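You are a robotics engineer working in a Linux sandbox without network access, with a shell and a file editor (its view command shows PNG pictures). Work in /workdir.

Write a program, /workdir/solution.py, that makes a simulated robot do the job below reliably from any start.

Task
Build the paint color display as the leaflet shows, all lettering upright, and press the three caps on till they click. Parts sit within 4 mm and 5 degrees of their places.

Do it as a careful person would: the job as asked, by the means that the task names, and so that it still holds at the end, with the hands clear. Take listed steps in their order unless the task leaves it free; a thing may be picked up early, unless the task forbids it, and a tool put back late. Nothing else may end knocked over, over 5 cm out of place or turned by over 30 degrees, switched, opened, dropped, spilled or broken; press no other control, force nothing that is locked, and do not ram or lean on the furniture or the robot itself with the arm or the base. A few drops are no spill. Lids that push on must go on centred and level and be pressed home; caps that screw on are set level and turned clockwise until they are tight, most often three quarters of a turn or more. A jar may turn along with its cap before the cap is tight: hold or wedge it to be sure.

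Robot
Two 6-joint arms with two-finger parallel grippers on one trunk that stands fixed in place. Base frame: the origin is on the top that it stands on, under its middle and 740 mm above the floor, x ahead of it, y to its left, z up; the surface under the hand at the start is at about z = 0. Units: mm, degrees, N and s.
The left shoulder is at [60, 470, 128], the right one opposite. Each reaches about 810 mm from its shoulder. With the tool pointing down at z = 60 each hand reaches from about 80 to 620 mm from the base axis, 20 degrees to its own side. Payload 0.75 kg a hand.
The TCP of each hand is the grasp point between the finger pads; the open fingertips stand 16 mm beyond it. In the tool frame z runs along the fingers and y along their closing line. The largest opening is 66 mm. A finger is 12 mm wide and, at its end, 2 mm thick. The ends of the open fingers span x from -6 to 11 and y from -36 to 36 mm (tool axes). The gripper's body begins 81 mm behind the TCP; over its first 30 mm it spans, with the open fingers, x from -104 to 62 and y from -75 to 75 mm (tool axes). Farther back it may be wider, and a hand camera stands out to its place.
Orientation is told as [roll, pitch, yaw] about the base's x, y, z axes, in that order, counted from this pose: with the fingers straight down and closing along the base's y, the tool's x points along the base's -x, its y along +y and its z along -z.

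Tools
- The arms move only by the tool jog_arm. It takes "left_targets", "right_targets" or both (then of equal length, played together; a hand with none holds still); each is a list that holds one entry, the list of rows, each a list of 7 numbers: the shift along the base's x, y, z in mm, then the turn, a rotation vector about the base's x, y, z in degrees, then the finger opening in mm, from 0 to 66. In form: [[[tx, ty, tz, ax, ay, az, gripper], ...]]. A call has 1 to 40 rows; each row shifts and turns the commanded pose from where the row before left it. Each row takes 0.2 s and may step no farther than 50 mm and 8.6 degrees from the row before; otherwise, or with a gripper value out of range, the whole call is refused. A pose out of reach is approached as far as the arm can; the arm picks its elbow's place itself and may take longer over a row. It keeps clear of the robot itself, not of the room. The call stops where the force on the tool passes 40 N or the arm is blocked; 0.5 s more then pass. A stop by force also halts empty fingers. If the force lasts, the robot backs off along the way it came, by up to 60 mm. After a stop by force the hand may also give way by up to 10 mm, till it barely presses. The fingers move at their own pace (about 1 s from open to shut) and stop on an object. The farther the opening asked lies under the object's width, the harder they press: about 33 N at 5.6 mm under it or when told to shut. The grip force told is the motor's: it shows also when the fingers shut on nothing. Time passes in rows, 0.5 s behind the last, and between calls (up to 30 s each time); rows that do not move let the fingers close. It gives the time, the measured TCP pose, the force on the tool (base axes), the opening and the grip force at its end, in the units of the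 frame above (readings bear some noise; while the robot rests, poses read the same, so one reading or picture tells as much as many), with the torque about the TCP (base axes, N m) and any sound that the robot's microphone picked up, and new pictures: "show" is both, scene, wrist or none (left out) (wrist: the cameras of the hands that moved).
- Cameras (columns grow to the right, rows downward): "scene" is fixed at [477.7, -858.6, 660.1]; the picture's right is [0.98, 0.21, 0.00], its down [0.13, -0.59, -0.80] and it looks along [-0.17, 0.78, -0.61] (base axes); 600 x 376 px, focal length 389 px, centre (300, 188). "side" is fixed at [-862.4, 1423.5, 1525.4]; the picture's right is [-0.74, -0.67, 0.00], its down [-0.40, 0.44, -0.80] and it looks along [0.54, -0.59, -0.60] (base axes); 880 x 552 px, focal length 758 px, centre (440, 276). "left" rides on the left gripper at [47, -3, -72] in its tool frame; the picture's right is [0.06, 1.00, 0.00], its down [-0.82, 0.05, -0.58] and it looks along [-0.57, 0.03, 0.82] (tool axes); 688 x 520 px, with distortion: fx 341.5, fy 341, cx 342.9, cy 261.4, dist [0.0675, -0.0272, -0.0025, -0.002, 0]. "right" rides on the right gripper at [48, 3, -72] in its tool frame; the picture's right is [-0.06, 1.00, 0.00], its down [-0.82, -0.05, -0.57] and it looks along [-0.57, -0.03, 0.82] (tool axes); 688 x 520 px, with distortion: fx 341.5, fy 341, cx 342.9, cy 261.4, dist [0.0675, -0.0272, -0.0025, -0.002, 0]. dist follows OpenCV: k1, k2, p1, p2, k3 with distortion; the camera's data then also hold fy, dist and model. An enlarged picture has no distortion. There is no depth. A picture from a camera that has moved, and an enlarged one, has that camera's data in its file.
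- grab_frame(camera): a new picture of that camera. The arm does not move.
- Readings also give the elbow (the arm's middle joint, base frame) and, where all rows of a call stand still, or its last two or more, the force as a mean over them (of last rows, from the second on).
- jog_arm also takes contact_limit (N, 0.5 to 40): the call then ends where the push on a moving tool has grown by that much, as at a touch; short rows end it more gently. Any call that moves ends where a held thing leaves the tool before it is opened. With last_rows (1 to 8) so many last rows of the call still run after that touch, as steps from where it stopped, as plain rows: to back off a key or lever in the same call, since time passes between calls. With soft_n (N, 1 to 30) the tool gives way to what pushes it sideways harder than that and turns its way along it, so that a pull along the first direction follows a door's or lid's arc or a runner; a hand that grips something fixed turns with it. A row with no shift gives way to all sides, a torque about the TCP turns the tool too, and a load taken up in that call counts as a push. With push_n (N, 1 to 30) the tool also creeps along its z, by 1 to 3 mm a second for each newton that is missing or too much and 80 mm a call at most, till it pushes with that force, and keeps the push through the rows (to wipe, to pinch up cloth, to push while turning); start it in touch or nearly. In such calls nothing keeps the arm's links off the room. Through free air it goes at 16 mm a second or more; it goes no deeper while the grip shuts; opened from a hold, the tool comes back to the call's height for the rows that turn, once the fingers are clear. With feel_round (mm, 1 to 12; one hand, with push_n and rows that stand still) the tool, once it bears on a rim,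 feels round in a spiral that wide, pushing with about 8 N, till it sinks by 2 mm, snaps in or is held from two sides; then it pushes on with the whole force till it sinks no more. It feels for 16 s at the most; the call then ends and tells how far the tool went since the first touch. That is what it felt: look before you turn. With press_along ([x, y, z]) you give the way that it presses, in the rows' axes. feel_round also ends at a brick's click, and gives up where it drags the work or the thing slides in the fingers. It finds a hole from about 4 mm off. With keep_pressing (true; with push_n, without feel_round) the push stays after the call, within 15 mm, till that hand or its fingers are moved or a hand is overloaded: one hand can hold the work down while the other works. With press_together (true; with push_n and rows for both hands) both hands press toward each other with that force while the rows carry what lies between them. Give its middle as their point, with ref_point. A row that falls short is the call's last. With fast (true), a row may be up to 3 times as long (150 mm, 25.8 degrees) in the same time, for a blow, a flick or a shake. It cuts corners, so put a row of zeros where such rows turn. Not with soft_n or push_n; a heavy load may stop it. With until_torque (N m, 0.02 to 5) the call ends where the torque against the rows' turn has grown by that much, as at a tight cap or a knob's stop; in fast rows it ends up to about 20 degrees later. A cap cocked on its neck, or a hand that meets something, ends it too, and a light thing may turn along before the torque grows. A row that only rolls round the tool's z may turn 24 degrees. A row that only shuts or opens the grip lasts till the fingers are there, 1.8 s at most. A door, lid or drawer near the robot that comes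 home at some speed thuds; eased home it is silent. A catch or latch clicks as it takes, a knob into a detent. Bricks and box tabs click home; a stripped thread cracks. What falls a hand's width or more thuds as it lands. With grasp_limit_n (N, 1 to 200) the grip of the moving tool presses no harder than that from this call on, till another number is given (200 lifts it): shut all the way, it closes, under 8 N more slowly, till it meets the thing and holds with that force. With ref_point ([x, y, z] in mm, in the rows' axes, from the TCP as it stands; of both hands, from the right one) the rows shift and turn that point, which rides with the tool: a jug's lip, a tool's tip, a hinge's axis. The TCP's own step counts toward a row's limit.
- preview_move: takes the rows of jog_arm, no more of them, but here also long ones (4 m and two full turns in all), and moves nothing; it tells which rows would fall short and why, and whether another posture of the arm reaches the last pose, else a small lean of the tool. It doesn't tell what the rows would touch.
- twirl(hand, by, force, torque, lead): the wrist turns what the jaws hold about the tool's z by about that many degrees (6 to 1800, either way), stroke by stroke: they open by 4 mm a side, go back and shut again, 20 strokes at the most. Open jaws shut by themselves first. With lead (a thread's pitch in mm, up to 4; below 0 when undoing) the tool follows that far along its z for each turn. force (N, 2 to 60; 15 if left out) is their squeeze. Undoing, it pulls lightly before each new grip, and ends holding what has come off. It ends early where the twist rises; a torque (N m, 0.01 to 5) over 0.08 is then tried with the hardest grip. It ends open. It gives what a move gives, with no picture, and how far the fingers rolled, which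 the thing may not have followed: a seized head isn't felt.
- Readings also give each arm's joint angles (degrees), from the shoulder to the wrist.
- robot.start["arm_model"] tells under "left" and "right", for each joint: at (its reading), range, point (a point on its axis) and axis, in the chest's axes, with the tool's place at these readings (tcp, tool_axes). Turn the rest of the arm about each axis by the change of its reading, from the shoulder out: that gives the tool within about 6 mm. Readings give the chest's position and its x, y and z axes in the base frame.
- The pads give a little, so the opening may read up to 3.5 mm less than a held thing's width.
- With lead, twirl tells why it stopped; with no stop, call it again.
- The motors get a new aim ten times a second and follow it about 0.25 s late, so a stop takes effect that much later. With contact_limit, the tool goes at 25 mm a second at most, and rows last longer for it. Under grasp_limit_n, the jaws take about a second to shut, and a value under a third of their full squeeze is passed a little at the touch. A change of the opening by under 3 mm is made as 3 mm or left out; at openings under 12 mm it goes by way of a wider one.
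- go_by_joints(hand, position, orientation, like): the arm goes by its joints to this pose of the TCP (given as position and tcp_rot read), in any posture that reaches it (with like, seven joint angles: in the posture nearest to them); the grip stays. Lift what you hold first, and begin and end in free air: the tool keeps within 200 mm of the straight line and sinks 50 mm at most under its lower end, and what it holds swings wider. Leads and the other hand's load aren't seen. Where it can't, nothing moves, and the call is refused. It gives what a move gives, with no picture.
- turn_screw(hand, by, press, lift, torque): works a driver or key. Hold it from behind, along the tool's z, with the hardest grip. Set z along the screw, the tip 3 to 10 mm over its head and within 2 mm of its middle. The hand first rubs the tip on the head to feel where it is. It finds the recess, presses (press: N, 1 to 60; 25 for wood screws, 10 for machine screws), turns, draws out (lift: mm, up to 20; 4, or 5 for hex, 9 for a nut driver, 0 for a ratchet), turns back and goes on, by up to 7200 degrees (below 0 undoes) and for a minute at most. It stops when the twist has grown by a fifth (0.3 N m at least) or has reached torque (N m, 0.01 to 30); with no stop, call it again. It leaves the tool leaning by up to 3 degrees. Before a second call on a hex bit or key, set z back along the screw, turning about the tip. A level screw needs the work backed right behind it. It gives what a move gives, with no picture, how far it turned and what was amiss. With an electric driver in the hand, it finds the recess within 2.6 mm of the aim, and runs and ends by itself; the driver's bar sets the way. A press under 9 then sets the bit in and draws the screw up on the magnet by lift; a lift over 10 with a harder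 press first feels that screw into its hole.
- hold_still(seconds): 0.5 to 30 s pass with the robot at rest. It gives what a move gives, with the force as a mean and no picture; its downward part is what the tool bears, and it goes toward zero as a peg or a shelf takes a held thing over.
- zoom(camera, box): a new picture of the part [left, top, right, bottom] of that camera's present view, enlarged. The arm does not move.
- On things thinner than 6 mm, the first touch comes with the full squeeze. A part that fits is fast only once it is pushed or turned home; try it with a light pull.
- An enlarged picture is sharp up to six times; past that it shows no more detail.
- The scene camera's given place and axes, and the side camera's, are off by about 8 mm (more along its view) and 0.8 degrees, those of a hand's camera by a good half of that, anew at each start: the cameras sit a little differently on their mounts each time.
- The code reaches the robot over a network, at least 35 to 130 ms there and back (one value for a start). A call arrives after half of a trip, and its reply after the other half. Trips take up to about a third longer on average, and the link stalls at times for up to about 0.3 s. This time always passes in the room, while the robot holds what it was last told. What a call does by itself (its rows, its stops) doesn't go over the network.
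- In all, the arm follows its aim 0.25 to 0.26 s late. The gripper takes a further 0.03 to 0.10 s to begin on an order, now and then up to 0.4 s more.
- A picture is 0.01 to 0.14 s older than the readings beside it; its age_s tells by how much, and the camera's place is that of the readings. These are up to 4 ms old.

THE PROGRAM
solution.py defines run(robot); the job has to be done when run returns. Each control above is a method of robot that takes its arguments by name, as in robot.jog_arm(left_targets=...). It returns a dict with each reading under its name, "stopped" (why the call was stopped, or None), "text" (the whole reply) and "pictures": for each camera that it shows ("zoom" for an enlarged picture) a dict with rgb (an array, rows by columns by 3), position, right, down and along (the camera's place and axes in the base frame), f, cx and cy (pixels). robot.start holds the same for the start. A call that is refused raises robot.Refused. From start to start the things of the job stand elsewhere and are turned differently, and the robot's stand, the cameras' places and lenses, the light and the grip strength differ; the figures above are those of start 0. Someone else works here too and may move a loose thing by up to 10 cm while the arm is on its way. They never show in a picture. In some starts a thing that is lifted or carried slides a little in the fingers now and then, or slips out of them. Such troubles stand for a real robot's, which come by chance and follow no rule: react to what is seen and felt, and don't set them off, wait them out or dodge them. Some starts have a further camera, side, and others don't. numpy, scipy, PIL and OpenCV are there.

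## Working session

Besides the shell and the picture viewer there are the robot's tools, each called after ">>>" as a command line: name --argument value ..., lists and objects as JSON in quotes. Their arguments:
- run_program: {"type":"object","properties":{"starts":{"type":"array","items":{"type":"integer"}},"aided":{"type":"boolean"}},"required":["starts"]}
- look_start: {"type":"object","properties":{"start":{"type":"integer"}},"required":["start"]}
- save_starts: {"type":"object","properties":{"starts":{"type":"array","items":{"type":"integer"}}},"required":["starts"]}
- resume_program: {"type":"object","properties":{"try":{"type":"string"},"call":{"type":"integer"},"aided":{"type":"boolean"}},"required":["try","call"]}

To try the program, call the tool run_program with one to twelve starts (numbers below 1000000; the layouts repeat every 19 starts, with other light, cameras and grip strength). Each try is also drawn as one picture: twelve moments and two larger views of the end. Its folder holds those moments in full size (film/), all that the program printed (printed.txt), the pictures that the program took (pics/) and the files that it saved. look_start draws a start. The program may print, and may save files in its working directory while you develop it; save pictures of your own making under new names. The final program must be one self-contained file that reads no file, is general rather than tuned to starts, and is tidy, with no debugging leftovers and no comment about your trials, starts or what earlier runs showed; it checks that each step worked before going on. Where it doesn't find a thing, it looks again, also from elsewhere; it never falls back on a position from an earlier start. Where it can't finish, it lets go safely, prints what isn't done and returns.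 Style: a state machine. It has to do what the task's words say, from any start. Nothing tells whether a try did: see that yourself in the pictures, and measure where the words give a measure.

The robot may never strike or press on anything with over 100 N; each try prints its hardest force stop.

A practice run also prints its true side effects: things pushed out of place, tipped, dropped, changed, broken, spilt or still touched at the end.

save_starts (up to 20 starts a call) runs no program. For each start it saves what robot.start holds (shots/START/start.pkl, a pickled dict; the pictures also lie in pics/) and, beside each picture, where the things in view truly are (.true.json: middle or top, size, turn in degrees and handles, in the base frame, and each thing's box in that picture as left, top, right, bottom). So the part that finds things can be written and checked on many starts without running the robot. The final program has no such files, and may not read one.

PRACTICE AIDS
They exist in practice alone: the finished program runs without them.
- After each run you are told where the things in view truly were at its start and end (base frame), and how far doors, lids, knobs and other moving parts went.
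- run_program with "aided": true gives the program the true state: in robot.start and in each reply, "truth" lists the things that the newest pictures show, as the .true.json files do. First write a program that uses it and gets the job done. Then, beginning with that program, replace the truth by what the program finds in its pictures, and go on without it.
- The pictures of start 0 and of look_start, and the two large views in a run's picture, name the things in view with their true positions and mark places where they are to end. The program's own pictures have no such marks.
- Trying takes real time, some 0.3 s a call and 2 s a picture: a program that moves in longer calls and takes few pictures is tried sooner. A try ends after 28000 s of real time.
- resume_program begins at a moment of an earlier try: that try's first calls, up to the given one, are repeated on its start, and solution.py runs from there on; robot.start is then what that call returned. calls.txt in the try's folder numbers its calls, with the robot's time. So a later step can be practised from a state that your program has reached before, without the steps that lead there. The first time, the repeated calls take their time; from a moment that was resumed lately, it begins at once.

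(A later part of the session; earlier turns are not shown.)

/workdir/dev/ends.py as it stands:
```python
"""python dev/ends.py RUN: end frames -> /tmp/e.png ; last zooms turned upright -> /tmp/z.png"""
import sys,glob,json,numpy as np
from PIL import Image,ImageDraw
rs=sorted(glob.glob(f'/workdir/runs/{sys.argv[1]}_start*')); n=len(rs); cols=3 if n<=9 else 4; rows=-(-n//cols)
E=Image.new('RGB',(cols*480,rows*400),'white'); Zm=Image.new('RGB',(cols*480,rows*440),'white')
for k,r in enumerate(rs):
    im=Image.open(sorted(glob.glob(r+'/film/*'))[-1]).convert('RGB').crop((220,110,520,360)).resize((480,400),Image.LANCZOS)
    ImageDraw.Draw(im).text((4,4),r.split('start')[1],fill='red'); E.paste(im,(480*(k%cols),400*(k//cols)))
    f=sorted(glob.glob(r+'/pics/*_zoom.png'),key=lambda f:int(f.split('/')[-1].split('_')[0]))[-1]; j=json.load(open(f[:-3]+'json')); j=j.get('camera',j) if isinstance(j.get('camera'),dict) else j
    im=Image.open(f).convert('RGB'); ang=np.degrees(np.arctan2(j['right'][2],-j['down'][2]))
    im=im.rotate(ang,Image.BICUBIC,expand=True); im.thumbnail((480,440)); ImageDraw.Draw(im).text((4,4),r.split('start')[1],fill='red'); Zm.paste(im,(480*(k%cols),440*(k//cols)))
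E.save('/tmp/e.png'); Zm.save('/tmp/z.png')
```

>>> run_program --starts '[627012,627033,627041,627066,627077,627100,627130,627140,627154,627184]'

```text
start 627012: the program ran to its end; ended at 1772 s after 852 calls; force stops 0; side effects: none; picture: runs/058_start627012/film.png
truly, at the start (base frame, mm): display plinth middle [413.0, -84.0, 17.0], turned 88.0 degrees; title sign middle [277.0, -97.0, 28.0], turned 162.0 degrees; top rail middle [268.0, -132.0, 6.0], turned 90.0 degrees; grooved post middle [320.0, -309.0, 93.0], turned -90.0 degrees; grooved post middle [320.0, -375.0, 93.0], turned -90.0 degrees; grooved post middle [320.0, -441.0, 93.0], turned -90.0 degrees; red sample slat middle [240.0, 190.0, 16.0], turned 72.0 degrees; orange sample slat middle [135.0, 304.0, 16.0], turned 175.0 degrees; yellow sample slat middle [452.0, 91.0, 5.0], turned 13.0 degrees; white sample slat middle [292.0, 274.0, 22.0], turned -90.0 degrees; black sample slat middle [139.0, 159.0, 16.0], turned 96.0 degrees; blue sample slat middle [489.0, 363.0, 16.0], turned -30.0 degrees; green sample slat middle [253.0, 55.0, 16.0], turned 137.0 degrees; pink sample slat middle [552.0, 231.0, 16.0], turned 76.0 degrees; china post cap middle [129.0, -13.0, 12.0], turned -100.0 degrees; china post cap middle [518.0, -428.0, 12.0], turned -20.0 degrees
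truly, at the end (base frame, mm): display plinth middle [413.0, -84.0, 17.0], turned 88.0 degrees; title sign middle [445.0, -85.0, 38.0], turned 88.0 degrees; top rail middle [399.0, -83.0, 170.0], turned 88.0 degrees; grooved post middle [395.0, -183.0, 99.0], turned 88.0 degrees; grooved post middle [399.0, -83.0, 99.0], turned 88.0 degrees; grooved post middle [402.0, 16.0, 99.0], turned -92.0 degrees; red sample slat middle [397.0, -133.0, 50.0], turned 88.0 degrees; orange sample slat middle [396.0, -133.0, 82.0], turned -92.0 degrees; yellow sample slat middle [397.0, -133.0, 114.0], turned 88.0 degrees; white sample slat middle [397.0, -134.0, 146.0], turned 88.0 degrees; black sample slat middle [401.0, -34.0, 50.0], turned 88.0 degrees; blue sample slat middle [400.0, -33.0, 82.0], turned -92.0 degrees; green sample slat middle [400.0, -34.0, 114.0], turned 88.0 degrees; pink sample slat middle [401.0, -34.0, 146.0], turned 88.0 degrees; china post cap middle [399.0, -83.0, 188.0], turned 50.0 degrees; china post cap middle [395.0, -183.0, 188.0], turned -92.0 degrees
the display is built

start 627033: the program ran to its end; ended at 1631 s after 849 calls; force stops 0; side effects: none; picture: runs/058_start627033/film.png
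truly, at the start (base frame, mm): display plinth middle [355.0, 70.0, 17.0], turned -90.0 degrees; title sign middle [268.0, -219.0, 16.0], turned -173.0 degrees; top rail middle [145.0, 51.0, 6.0], turned -68.0 degrees; grooved post middle [466.0, -177.0, 93.0], turned -79.0 degrees; grooved post middle [478.0, -242.0, 93.0], turned -79.0 degrees; grooved post middle [491.0, -307.0, 93.0], turned -79.0 degrees; red sample slat middle [334.0, 316.0, 22.0], turned -90.0 degrees; orange sample slat middle [540.0, 509.0, 16.0], turned 165.0 degrees; yellow sample slat middle [474.0, 370.0, 16.0], turned 75.0 degrees; white sample slat middle [225.0, 430.0, 16.0], turned -92.0 degrees; black sample slat middle [470.0, 118.0, 16.0], turned 40.0 degrees; blue sample slat middle [476.0, 244.0, 16.0], turned -99.0 degrees; green sample slat middle [545.0, 366.0, 16.0], turned 108.0 degrees; pink sample slat middle [183.0, 301.0, 16.0], turned 86.0 degrees; china post cap middle [447.0, -44.0, 12.0], turned 118.0 degrees; china post cap middle [220.0, -363.0, 12.0], turned 40.0 degrees
truly, at the end (base frame, mm): display plinth middle [355.0, 70.0, 17.0], turned -90.0 degrees; title sign middle [323.0, 71.0, 38.0], turned 90.0 degrees; top rail middle [369.0, 70.0, 170.0], turned 90.0 degrees; grooved post middle [369.0, -30.0, 99.0], turned -89.0 degrees; grooved post middle [369.0, 70.0, 99.0], turned -90.0 degrees; grooved post middle [369.0, 170.0, 99.0], turned -90.0 degrees; red sample slat middle [369.0, 121.0, 50.0], turned -90.0 degrees; orange sample slat middle [369.0, 121.0, 82.0], turned -90.0 degrees; yellow sample slat middle [369.0, 121.0, 114.0], turned -90.0 degrees; white sample slat middle [369.0, 121.0, 146.0], turned 90.0 degrees; black sample slat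 middle [369.0, 21.0, 50.0], turned 90.0 degrees; blue sample slat middle [369.0, 21.0, 82.0], turned -90.0 degrees; green sample slat middle [369.0, 21.0, 114.0], turned 90.0 degrees; pink sample slat middle [369.0, 21.0, 146.0], turned -90.0 degrees; china post cap middle [369.0, -30.0, 188.0], turned 66.0 degrees; china post cap middle [369.0, 70.0, 188.0], turned -80.0 degrees
the post has slid in the fingers
the right arm stopped: stopped in row 36 (right hand): the held thing left the tool; the commanded pose is now the measured one
the sign has left the fingers
the display is built

start 627041: the program ran to its end; ended at 1641 s after 805 calls; force stops 0; side effects: none; picture: runs/058_start627041/film.png
truly, at the start (base frame, mm): display plinth middle [364.0, -18.0, 17.0], turned -89.0 degrees; title sign middle [525.0, -322.0, 16.0], turned 101.0 degrees; top rail middle [243.0, 65.0, 6.0], turned 93.0 degrees; grooved post middle [443.0, -218.0, 93.0], turned -84.0 degrees; grooved post middle [451.0, -284.0, 93.0], turned -84.0 degrees; grooved post middle [458.0, -349.0, 93.0], turned -84.0 degrees; red sample slat middle [234.0, 395.0, 16.0], turned -106.0 degrees; orange sample slat middle [123.0, 176.0, 16.0], turned -37.0 degrees; yellow sample slat middle [458.0, 211.0, 16.0], turned -130.0 degrees; white sample slat middle [172.0, 247.0, 16.0], turned 10.0 degrees; black sample slat middle [520.0, 400.0, 16.0], turned 167.0 degrees; blue sample slat middle [139.0, -1.0, 16.0], turned 140.0 degrees; green sample slat middle [634.0, 269.0, 16.0], turned 7.0 degrees; pink sample slat middle [424.0, 149.0, 16.0], turned 173.0 degrees; china post cap middle [257.0, -190.0, 12.0], turned 131.0 degrees; china post cap middle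 [287.0, -359.0, 12.0], turned 10.0 degrees
truly, at the end (base frame, mm): display plinth middle [364.0, -18.0, 17.0], turned -89.0 degrees; title sign middle [332.0, -19.0, 38.0], turned 91.0 degrees; top rail middle [378.0, -17.0, 170.0], turned 91.0 degrees; grooved post middle [378.0, -17.0, 99.0], turned -89.0 degrees; grooved post middle [381.0, -117.0, 99.0], turned -89.0 degrees; grooved post middle [376.0, 83.0, 99.0], turned -89.0 degrees; red sample slat middle [377.0, 33.0, 50.0], turned 91.0 degrees; orange sample slat middle [377.0, 33.0, 82.0], turned 92.0 degrees; yellow sample slat middle [377.0, 32.0, 114.0], turned 91.0 degrees; white sample slat middle [377.0, 33.0, 146.0], turned 91.0 degrees; black sample slat middle [379.0, -67.0, 50.0], turned 92.0 degrees; blue sample slat middle [380.0, -67.0, 82.0], turned 92.0 degrees; green sample slat middle [379.0, -67.0, 114.0], turned 92.0 degrees; pink sample slat middle [380.0, -67.0, 146.0], turned 92.0 degrees; china post cap middle [381.0, -117.0, 188.0], turned -171.0 degrees; china post cap middle [378.0, -17.0, 188.0], turned -153.0 degrees
the display is built

start 627066: the program ran to its end; ended at 1564 s after 813 calls; force stops 0; side effects: none; picture: runs/058_start627066/film.png
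truly, at the start (base frame, mm): display plinth middle [257.0, -11.0, 17.0], turned -92.0 degrees; title sign middle [68.0, -245.0, 16.0], turned 103.0 degrees; top rail middle [137.0, -115.0, 6.0], turned 91.0 degrees; grooved post middle [332.0, -216.0, 93.0], turned -70.0 degrees; grooved post middle [355.0, -278.0, 93.0], turned -70.0 degrees; grooved post middle [377.0, -340.0, 93.0], turned -70.0 degrees; red sample slat middle [560.0, 208.0, 16.0], turned -144.0 degrees; orange sample slat middle [263.0, 315.0, 22.0], turned -87.0 degrees; yellow sample slat middle [372.0, 9.0, 16.0], turned -68.0 degrees; white sample slat middle [106.0, 63.0, 16.0], turned -132.0 degrees; black sample slat middle [65.0, 173.0, 16.0], turned 86.0 degrees; blue sample slat middle [291.0, 416.0, 16.0], turned 153.0 degrees; green sample slat middle [386.0, 186.0, 16.0], turned -135.0 degrees; pink sample slat middle [396.0, 342.0, 16.0], turned -52.0 degrees; china post cap middle [471.0, -440.0, 12.0], turned 27.0 degrees; china post cap middle [93.0, -339.0, 12.0], turned 154.0 degrees
truly, at the end (base frame, mm): display plinth middle [257.0, -11.0, 17.0], turned -92.0 degrees; title sign middle [225.0, -9.0, 38.0], turned -92.0 degrees; top rail middle [271.0, -11.0, 170.0], turned 88.0 degrees; grooved post middle [274.0, 89.0, 99.0], turned 88.0 degrees; grooved post middle [271.0, -11.0, 99.0], turned 88.0 degrees; grooved post middle [268.0, -111.0, 99.0], turned -92.0 degrees; red sample slat middle [273.0, 39.0, 50.0], turned 88.0 degrees; orange sample slat middle [273.0, 39.0, 82.0], turned 88.0 degrees; yellow sample slat middle [273.0, 40.0, 114.0], turned -92.0 degrees; white sample slat middle [273.0, 40.0, 146.0], turned -92.0 degrees; black sample slat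 middle [269.0, -61.0, 50.0], turned 88.0 degrees; blue sample slat middle [269.0, -60.0, 82.0], turned -92.0 degrees; green sample slat middle [270.0, -60.0, 114.0], turned -92.0 degrees; pink sample slat middle [269.0, -60.0, 146.0], turned 88.0 degrees; china post cap middle [274.0, 89.0, 188.0], turned 67.0 degrees; china post cap middle [268.0, -111.0, 188.0], turned -15.0 degrees
the display is built

start 627077: the program ran to its end; ended at 1566 s after 810 calls; force stops 0; side effects: none; picture: runs/058_start627077/film.png
truly, at the start (base frame, mm): display plinth middle [379.0, -47.0, 17.0], turned -90.0 degrees; title sign middle [182.0, -195.0, 16.0], turned -35.0 degrees; top rail middle [240.0, -30.0, 6.0], turned -90.0 degrees; grooved post middle [371.0, -272.0, 93.0], turned -82.0 degrees; grooved post middle [380.0, -337.0, 93.0], turned -82.0 degrees; grooved post middle [389.0, -403.0, 93.0], turned -82.0 degrees; red sample slat middle [575.0, 229.0, 16.0], turned 69.0 degrees; orange sample slat middle [276.0, 114.0, 16.0], turned -177.0 degrees; yellow sample slat middle [541.0, 411.0, 16.0], turned 136.0 degrees; white sample slat middle [503.0, 272.0, 16.0], turned 115.0 degrees; black sample slat middle [268.0, 426.0, 16.0], turned 162.0 degrees; blue sample slat middle [172.0, 80.0, 16.0], turned -48.0 degrees; green sample slat middle [334.0, 324.0, 22.0], turned -90.0 degrees; pink sample slat middle [117.0, 253.0, 16.0], turned 83.0 degrees; china post cap middle [478.0, -92.0, 12.0], turned -43.0 degrees; china post cap middle [173.0, -37.0, 12.0], turned 165.0 degrees
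truly, at the end (base frame, mm): display plinth middle [379.0, -48.0, 17.0], turned -90.0 degrees; title sign middle [347.0, -48.0, 38.0], turned 90.0 degrees; top rail middle [393.0, -48.0, 170.0], turned -90.0 degrees; grooved post middle [393.0, -48.0, 99.0], turned -90.0 degrees; grooved post middle [393.0, -148.0, 99.0], turned -90.0 degrees; grooved post middle [394.0, 52.0, 99.0], turned -90.0 degrees; red sample slat middle [393.0, 2.0, 50.0], turned 89.0 degrees; orange sample slat middle [393.0, 2.0, 82.0], turned 90.0 degrees; yellow sample slat middle [393.0, 1.0, 114.0], turned 90.0 degrees; white sample slat middle [393.0, 1.0, 146.0], turned 90.0 degrees; black sample slat middle [393.0, -98.0, 50.0], turned 90.0 degrees; blue sample slat middle [393.0, -99.0, 82.0], turned -90.0 degrees; green sample slat middle [393.0, -99.0, 114.0], turned 90.0 degrees; pink sample slat middle [393.0, -99.0, 146.0], turned -90.0 degrees; china post cap middle [393.0, -148.0, 188.0], turned 175.0 degrees; china post cap middle [394.0, 52.0, 188.0], turned -139.0 degrees
the left hand met something on its way to the red
the display is built

start 627100: the program ran to its end; ended at 1791 s after 841 calls; force stops 0; side effects: none; picture: runs/058_start627100/film.png
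truly, at the start (base frame, mm): display plinth middle [398.0, -163.0, 17.0], turned -88.0 degrees; title sign middle [174.0, -246.0, 12.0], turned 102.0 degrees; top rail middle [175.0, -189.0, 6.0], turned 139.0 degrees; grooved post middle [485.0, -357.0, 93.0], turned -96.0 degrees; grooved post middle [478.0, -423.0, 93.0], turned -96.0 degrees; grooved post middle [471.0, -488.0, 93.0], turned -96.0 degrees; red sample slat middle [326.0, 336.0, 16.0], turned -106.0 degrees; orange sample slat middle [486.0, 145.0, 16.0], turned -131.0 degrees; yellow sample slat middle [205.0, -64.0, 16.0], turned -16.0 degrees; white sample slat middle [292.0, 224.0, 22.0], turned -90.0 degrees; black sample slat middle [456.0, 21.0, 16.0], turned 164.0 degrees; blue sample slat middle [141.0, 45.0, 16.0], turned 140.0 degrees; green sample slat middle [235.0, 52.0, 16.0], turned -103.0 degrees; pink sample slat middle [141.0, 130.0, 16.0], turned 134.0 degrees; china post cap middle [443.0, -564.0, 12.0], turned -169.0 degrees; china post cap middle [249.0, -325.0, 12.0], turned 94.0 degrees
truly, at the end (base frame, mm): display plinth middle [398.0, -163.0, 17.0], turned -88.0 degrees; title sign middle [366.0, -163.0, 38.0], turned -88.0 degrees; top rail middle [412.0, -162.0, 170.0], turned -88.0 degrees; grooved post middle [410.0, -62.0, 99.0], turned -89.0 degrees; grooved post middle [412.0, -162.0, 99.0], turned -89.0 degrees; grooved post middle [415.0, -262.0, 99.0], turned -88.0 degrees; red sample slat middle [411.0, -113.0, 50.0], turned 92.0 degrees; orange sample slat middle [411.0, -111.0, 82.0], turned -88.0 degrees; yellow sample slat middle [411.0, -111.0, 114.0], turned -88.0 degrees; white sample slat middle [411.0, -111.0, 146.0], turned -88.0 degrees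; black sample slat middle [413.0, -212.0, 50.0], turned 92.0 degrees; blue sample slat middle [414.0, -211.0, 82.0], turned -89.0 degrees; green sample slat middle [414.0, -211.0, 114.0], turned 92.0 degrees; pink sample slat middle [414.0, -211.0, 146.0], turned 92.0 degrees; china post cap middle [412.0, -162.0, 188.0], turned 32.0 degrees; china post cap middle [415.0, -262.0, 188.0], turned -144.0 degrees
the white has slid in the fingers
the display is built

start 627130: the program ran to its end; ended at 1730 s after 846 calls; force stops 0; side effects: none; picture: runs/058_start627130/film.png
truly, at the start (base frame, mm): display plinth middle [349.0, -6.0, 17.0], turned -76.0 degrees; title sign middle [189.0, -26.0, 4.0], turned -102.0 degrees; top rail middle [177.0, 71.0, 6.0], turned -122.0 degrees; grooved post middle [327.0, -207.0, 93.0], turned -84.0 degrees; grooved post middle [334.0, -273.0, 93.0], turned -84.0 degrees; grooved post middle [340.0, -339.0, 93.0], turned -84.0 degrees; red sample slat middle [284.0, 266.0, 22.0], turned -90.0 degrees; orange sample slat middle [326.0, 374.0, 22.0], turned -90.0 degrees; yellow sample slat middle [471.0, 310.0, 16.0], turned 37.0 degrees; white sample slat middle [294.0, 493.0, 16.0], turned -42.0 degrees; black sample slat middle [505.0, 404.0, 16.0], turned 149.0 degrees; blue sample slat middle [467.0, 86.0, 16.0], turned -101.0 degrees; green sample slat middle [173.0, 341.0, 16.0], turned 51.0 degrees; pink sample slat middle [72.0, 217.0, 16.0], turned 159.0 degrees; china post cap middle [181.0, -236.0, 12.0], turned -26.0 degrees; china post cap middle [329.0, -466.0, 12.0], turned -47.0 degrees
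truly, at the end (base frame, mm): display plinth middle [349.0, -6.0, 17.0], turned -76.0 degrees; title sign middle [318.0, -13.0, 38.0], turned -76.0 degrees; top rail middle [363.0, -3.0, 170.0], turned -76.0 degrees; grooved post middle [363.0, -3.0, 99.0], turned -76.0 degrees; grooved post middle [386.0, -99.0, 99.0], turned -76.0 degrees; grooved post middle [339.0, 95.0, 99.0], turned -76.0 degrees; red sample slat middle [351.0, 46.0, 50.0], turned 103.0 degrees; orange sample slat middle [351.0, 46.0, 82.0], turned 103.0 degrees; yellow sample slat middle [351.0, 45.0, 114.0], turned -76.0 degrees; white sample slat middle [351.0, 45.0, 146.0], turned 104.0 degrees; black sample slat middle [375.0, -52.0, 50.0], turned 104.0 degrees; blue sample slat middle [375.0, -51.0, 82.0], turned 104.0 degrees; green sample slat middle [375.0, -51.0, 114.0], turned -76.0 degrees; pink sample slat middle [375.0, -51.0, 146.0], turned -76.0 degrees; china post cap middle [386.0, -99.0, 188.0], turned 89.0 degrees; china post cap middle [339.0, 95.0, 188.0], turned -88.0 degrees
the display is built

start 627140: the program ran to its end; ended at 1772 s after 865 calls; force stops 0; side effects: none; picture: runs/058_start627140/film.png
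truly, at the start (base frame, mm): display plinth middle [298.0, -50.0, 17.0], turned -91.0 degrees; title sign middle [126.0, -273.0, 16.0], turned -49.0 degrees; top rail middle [206.0, -53.0, 6.0], turned -86.0 degrees; grooved post middle [429.0, -345.0, 93.0], turned -97.0 degrees; grooved post middle [421.0, -410.0, 93.0], turned -97.0 degrees; grooved post middle [413.0, -476.0, 93.0], turned -97.0 degrees; red sample slat middle [117.0, -133.0, 16.0], turned -10.0 degrees; orange sample slat middle [490.0, 186.0, 16.0], turned 173.0 degrees; yellow sample slat middle [420.0, 123.0, 16.0], turned -92.0 degrees; white sample slat middle [453.0, 348.0, 16.0], turned 123.0 degrees; black sample slat middle [400.0, -52.0, 16.0], turned -92.0 degrees; blue sample slat middle [219.0, 392.0, 16.0], turned 134.0 degrees; green sample slat middle [416.0, 235.0, 16.0], turned 89.0 degrees; pink sample slat middle [39.0, 302.0, 16.0], turned -22.0 degrees; china post cap middle [90.0, -78.0, 12.0], turned 140.0 degrees; china post cap middle [387.0, -166.0, 12.0], turned 149.0 degrees
truly, at the end (base frame, mm): display plinth middle [298.0, -50.0, 17.0], turned -91.0 degrees; title sign middle [266.0, -49.0, 38.0], turned -91.0 degrees; top rail middle [312.0, -51.0, 170.0], turned 89.0 degrees; grooved post middle [312.0, -51.0, 99.0], turned -91.0 degrees; grooved post middle [314.0, 49.0, 99.0], turned -91.0 degrees; grooved post middle [311.0, -151.0, 99.0], turned -91.0 degrees; red sample slat middle [313.0, 0.0, 50.0], turned -91.0 degrees; orange sample slat middle [313.0, -2.0, 82.0], turned 89.0 degrees; yellow sample slat middle [313.0, -1.0, 114.0], turned -91.0 degrees; white sample slat middle [313.0, -1.0, 146.0], turned 89.0 degrees; black sample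 slat middle [312.0, -101.0, 50.0], turned -91.0 degrees; blue sample slat middle [312.0, -101.0, 82.0], turned -91.0 degrees; green sample slat middle [312.0, -100.0, 114.0], turned 89.0 degrees; pink sample slat middle [312.0, -101.0, 146.0], turned 89.0 degrees; china post cap middle [314.0, 49.0, 188.0], turned -37.0 degrees; china post cap middle [311.0, -151.0, 188.0], turned 18.0 degrees
the right arm stopped: out of reach
the display is built

start 627154: the program ran to its end; ended at 1916 s after 939 calls; force stops 0; side effects: none; picture: runs/058_start627154/film.png
truly, at the start (base frame, mm): display plinth middle [356.0, 14.0, 17.0], turned -101.0 degrees; title sign middle [209.0, -229.0, 16.0], turned 143.0 degrees; top rail middle [242.0, 30.0, 6.0], turned -90.0 degrees; grooved post middle [444.0, -260.0, 93.0], turned -98.0 degrees; grooved post middle [435.0, -325.0, 93.0], turned -98.0 degrees; grooved post middle [426.0, -391.0, 93.0], turned -98.0 degrees; red sample slat middle [334.0, 266.0, 22.0], turned -90.0 degrees; orange sample slat middle [188.0, 201.0, 16.0], turned 103.0 degrees; yellow sample slat middle [559.0, 295.0, 16.0], turned 24.0 degrees; white sample slat middle [115.0, 284.0, 16.0], turned 12.0 degrees; black sample slat middle [487.0, 481.0, 16.0], turned 1.0 degrees; blue sample slat middle [491.0, 168.0, 16.0], turned 99.0 degrees; green sample slat middle [334.0, 374.0, 22.0], turned -90.0 degrees; pink sample slat middle [165.0, 31.0, 16.0], turned -105.0 degrees; china post cap middle [403.0, -160.0, 12.0], turned 132.0 degrees; china post cap middle [187.0, -130.0, 12.0], turned -57.0 degrees
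truly, at the end (base frame, mm): display plinth middle [356.0, 14.0, 17.0], turned -101.0 degrees; title sign middle [324.0, 20.0, 38.0], turned -100.0 degrees; top rail middle [369.0, 12.0, 170.0], turned 79.0 degrees; grooved post middle [370.0, 12.0, 99.0], turned -101.0 degrees; grooved post middle [351.0, -87.0, 99.0], turned -101.0 degrees; grooved post middle [388.0, 110.0, 99.0], turned -101.0 degrees; red sample slat middle [379.0, 61.0, 50.0], turned 79.0 degrees; orange sample slat middle [379.0, 61.0, 82.0], turned -101.0 degrees; yellow sample slat middle [379.0, 61.0, 114.0], turned -101.0 degrees; white sample slat middle [379.0, 61.0, 146.0], turned 80.0 degrees; black sample slat middle [361.0, -37.0, 50.0], turned -100.0 degrees; blue sample slat middle [361.0, -37.0, 82.0], turned 79.0 degrees; green sample slat middle [361.0, -37.0, 114.0], turned 80.0 degrees; pink sample slat middle [361.0, -37.0, 146.0], turned -100.0 degrees; china post cap middle [351.0, -87.0, 188.0], turned -5.0 degrees; china post cap middle [388.0, 110.0, 188.0], turned 20.0 degrees
the post is not home yet
the fingers missed the rail
the display is built

start 627184: the program ran to its end; ended at 1688 s after 827 calls; force stops 0; side effects: none; picture: runs/058_start627184/film.png
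truly, at the start (base frame, mm): display plinth middle [251.0, -14.0, 17.0], turned -92.0 degrees; title sign middle [60.0, -195.0, 16.0], turned -153.0 degrees; top rail middle [83.0, -16.0, 6.0], turned -89.0 degrees; grooved post middle [390.0, -230.0, 93.0], turned -102.0 degrees; grooved post middle [376.0, -294.0, 93.0], turned -102.0 degrees; grooved post middle [362.0, -359.0, 93.0], turned -102.0 degrees; red sample slat middle [497.0, 355.0, 16.0], turned -29.0 degrees; orange sample slat middle [119.0, 219.0, 16.0], turned 89.0 degrees; yellow sample slat middle [53.0, 230.0, 16.0], turned 67.0 degrees; white sample slat middle [153.0, 65.0, 16.0], turned -98.0 degrees; black sample slat middle [481.0, 244.0, 16.0], turned -3.0 degrees; blue sample slat middle [350.0, -20.0, 16.0], turned 102.0 degrees; green sample slat middle [283.0, 449.0, 16.0], turned -37.0 degrees; pink sample slat middle [142.0, -63.0, 16.0], turned 106.0 degrees; china post cap middle [421.0, -483.0, 12.0], turned -128.0 degrees; china post cap middle [159.0, -153.0, 12.0], turned -64.0 degrees
truly, at the end (base frame, mm): display plinth middle [251.0, -14.0, 17.0], turned -92.0 degrees; title sign middle [220.0, -13.0, 38.0], turned -92.0 degrees; top rail middle [266.0, -15.0, 170.0], turned -92.0 degrees; grooved post middle [266.0, -15.0, 99.0], turned 88.0 degrees; grooved post middle [261.0, -115.0, 99.0], turned 87.0 degrees; grooved post middle [269.0, 85.0, 99.0], turned -92.0 degrees; red sample slat middle [268.0, 34.0, 50.0], turned 88.0 degrees; orange sample slat middle [268.0, 35.0, 82.0], turned -92.0 degrees; yellow sample slat middle [268.0, 34.0, 114.0], turned -92.0 degrees; white sample slat middle [268.0, 34.0, 146.0], turned -92.0 degrees; black sample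 slat middle [263.0, -66.0, 50.0], turned -93.0 degrees; blue sample slat middle [264.0, -66.0, 82.0], turned 88.0 degrees; green sample slat middle [264.0, -66.0, 114.0], turned 88.0 degrees; pink sample slat middle [264.0, -66.0, 146.0], turned 88.0 degrees; china post cap middle [269.0, 85.0, 188.0], turned 159.0 degrees; china post cap middle [266.0, -15.0, 188.0], turned -53.0 degrees
the display is built
```

```bash
cd /workdir; cmp solution.py /tmp/solution_v3.py && echo same; python dev/ends.py 058; python dev/tops.py 058 627012:413,-84,88 627033:355,70,-90 627041:364,-18,-89 627066:257,-11,-92 627077:379,-48,-90 627100:398,-163,-88 627130:349,-6,-76 627140:298,-50,-91 627154:356,14,-101 627184:251,-14,-92
```

```text
same
```

View /tmp/e.png

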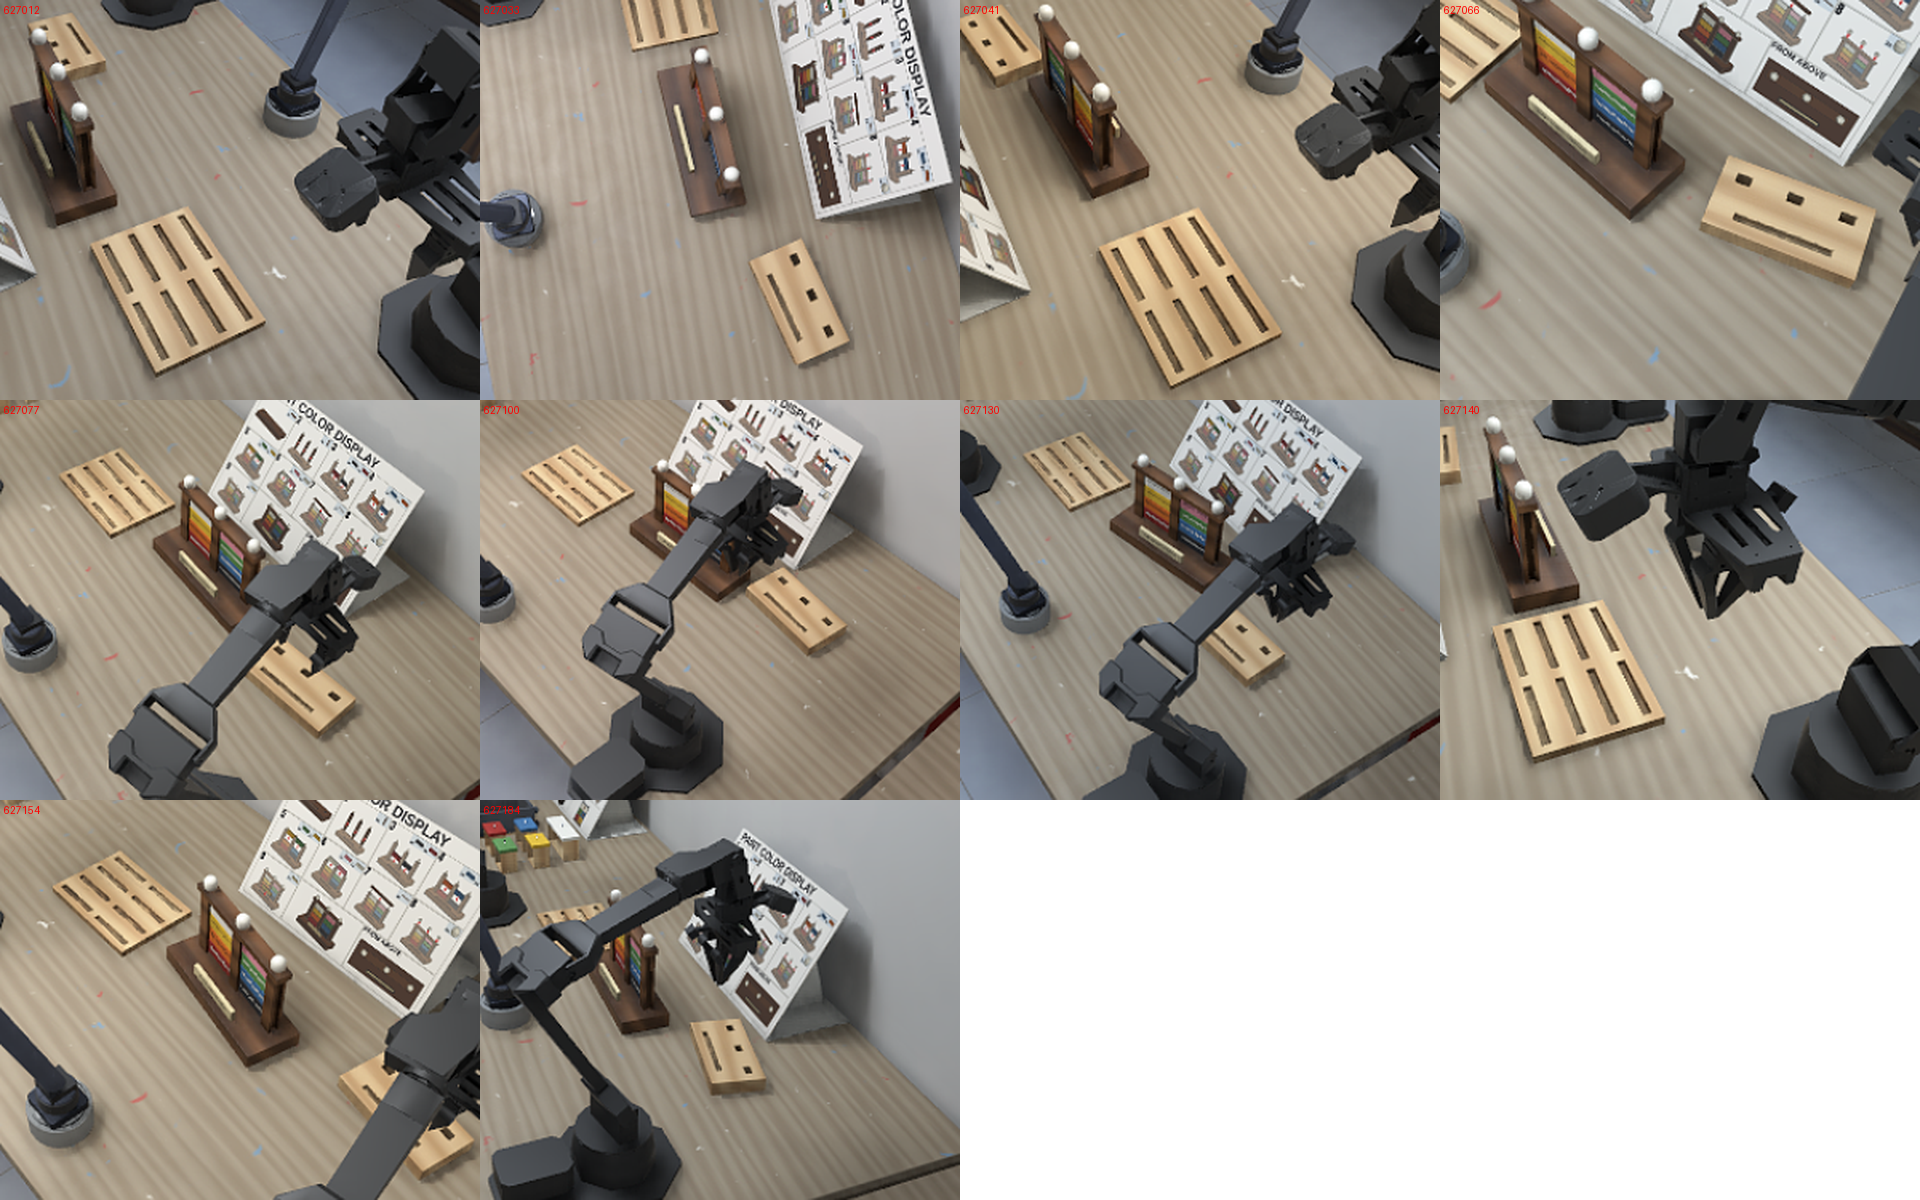

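View /tmp/z.png

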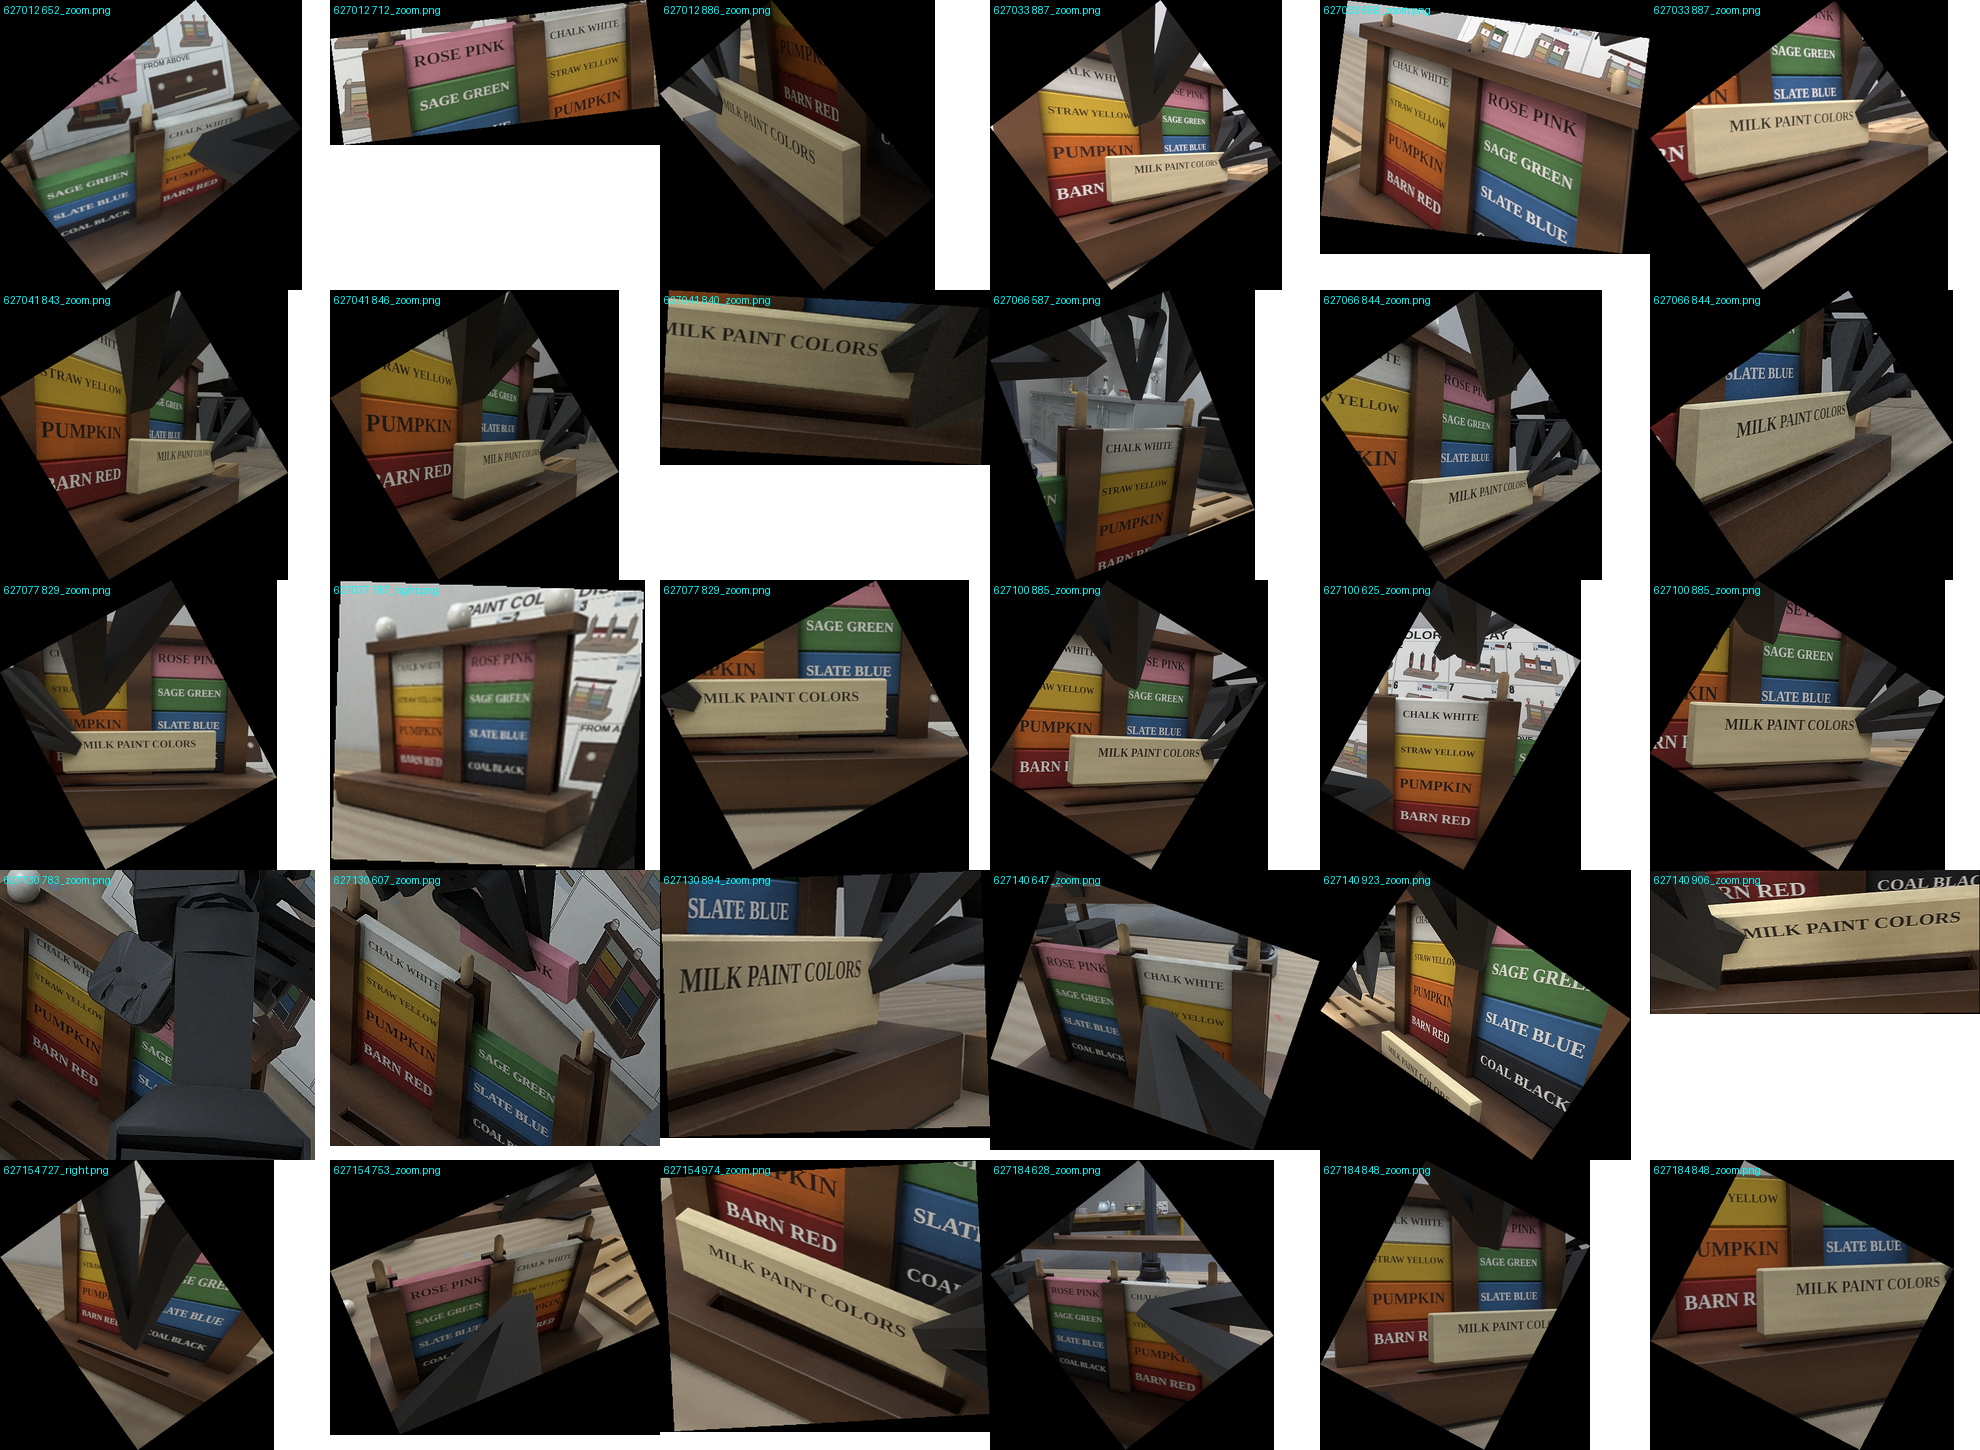

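```bash
cd /workdir; cmp solution.py /tmp/solution_v3.py && echo same; wc -l solution.py; ls runs | tail -12; ls runs/058_start627066 runs/058_start627066/film; cat dev/ends.py
```

```text
same
2738 solution.py
057_start608012
057_start608016
058_start627012
058_start627033
058_start627041
058_start627066
058_start627077
058_start627100
058_start627130
058_start627140
058_start627154
058_start627184
runs/058_start627066:
calls.txt
film
film.png
pics
printed.txt
solution.py

runs/058_start627066/film:
00_0s.png
01_48s.png
02_88s.png
03_154s.png
04_245s.png
05_376s.png
06_531s.png
07_738s.png
08_909s.png
09_1123s.png
10_1315s.png
11_1564s.png
"""python dev/ends.py RUN: end frames -> /tmp/e.png ; last zooms turned upright -> /tmp/z.png"""
import sys,glob,json,numpy as np
from PIL import Image,ImageDraw
rs=sorted(glob.glob(f'/workdir/runs/{sys.argv[1]}_start*')); n=len(rs); cols=3 if n<=9 else 4; rows=-(-n//cols)
E=Image.new('RGB',(cols*480,rows*400),'white'); Zm=Image.new('RGB',(cols*480,rows*440),'white')
for k,r in enumerate(rs):
    im=Image.open(sorted(glob.glob(r+'/film/*'))[-1]).convert('RGB').crop((220,110,520,360)).resize((480,400),Image.LANCZOS)
    ImageDraw.Draw(im).text((4,4),r.split('start')[1],fill='red'); E.paste(im,(480*(k%cols),400*(k//cols)))
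    f=sorted(glob.glob(r+'/pics/*_zoom.png'),key=lambda f:int(f.split('/')[-1].split('_')[0]))[-1]; j=json.load(open(f[:-3]+'json')); j=j.get('camera',j) if isinstance(j.get('camera'),dict) else j
    im=Image.open(f).convert('RGB'); ang=np.degrees(np.arctan2(j['right'][2],-j['down'][2]))
    im=im.rotate(ang,Image.BICUBIC,expand=True); im.thumbnail((480,440)); ImageDraw.Draw(im).text((4,4),r.split('start')[1],fill='red'); Zm.paste(im,(480*(k%cols),440*(k//cols)))
E.save('/tmp/e.png'); Zm.save('/tmp/z.png')
```

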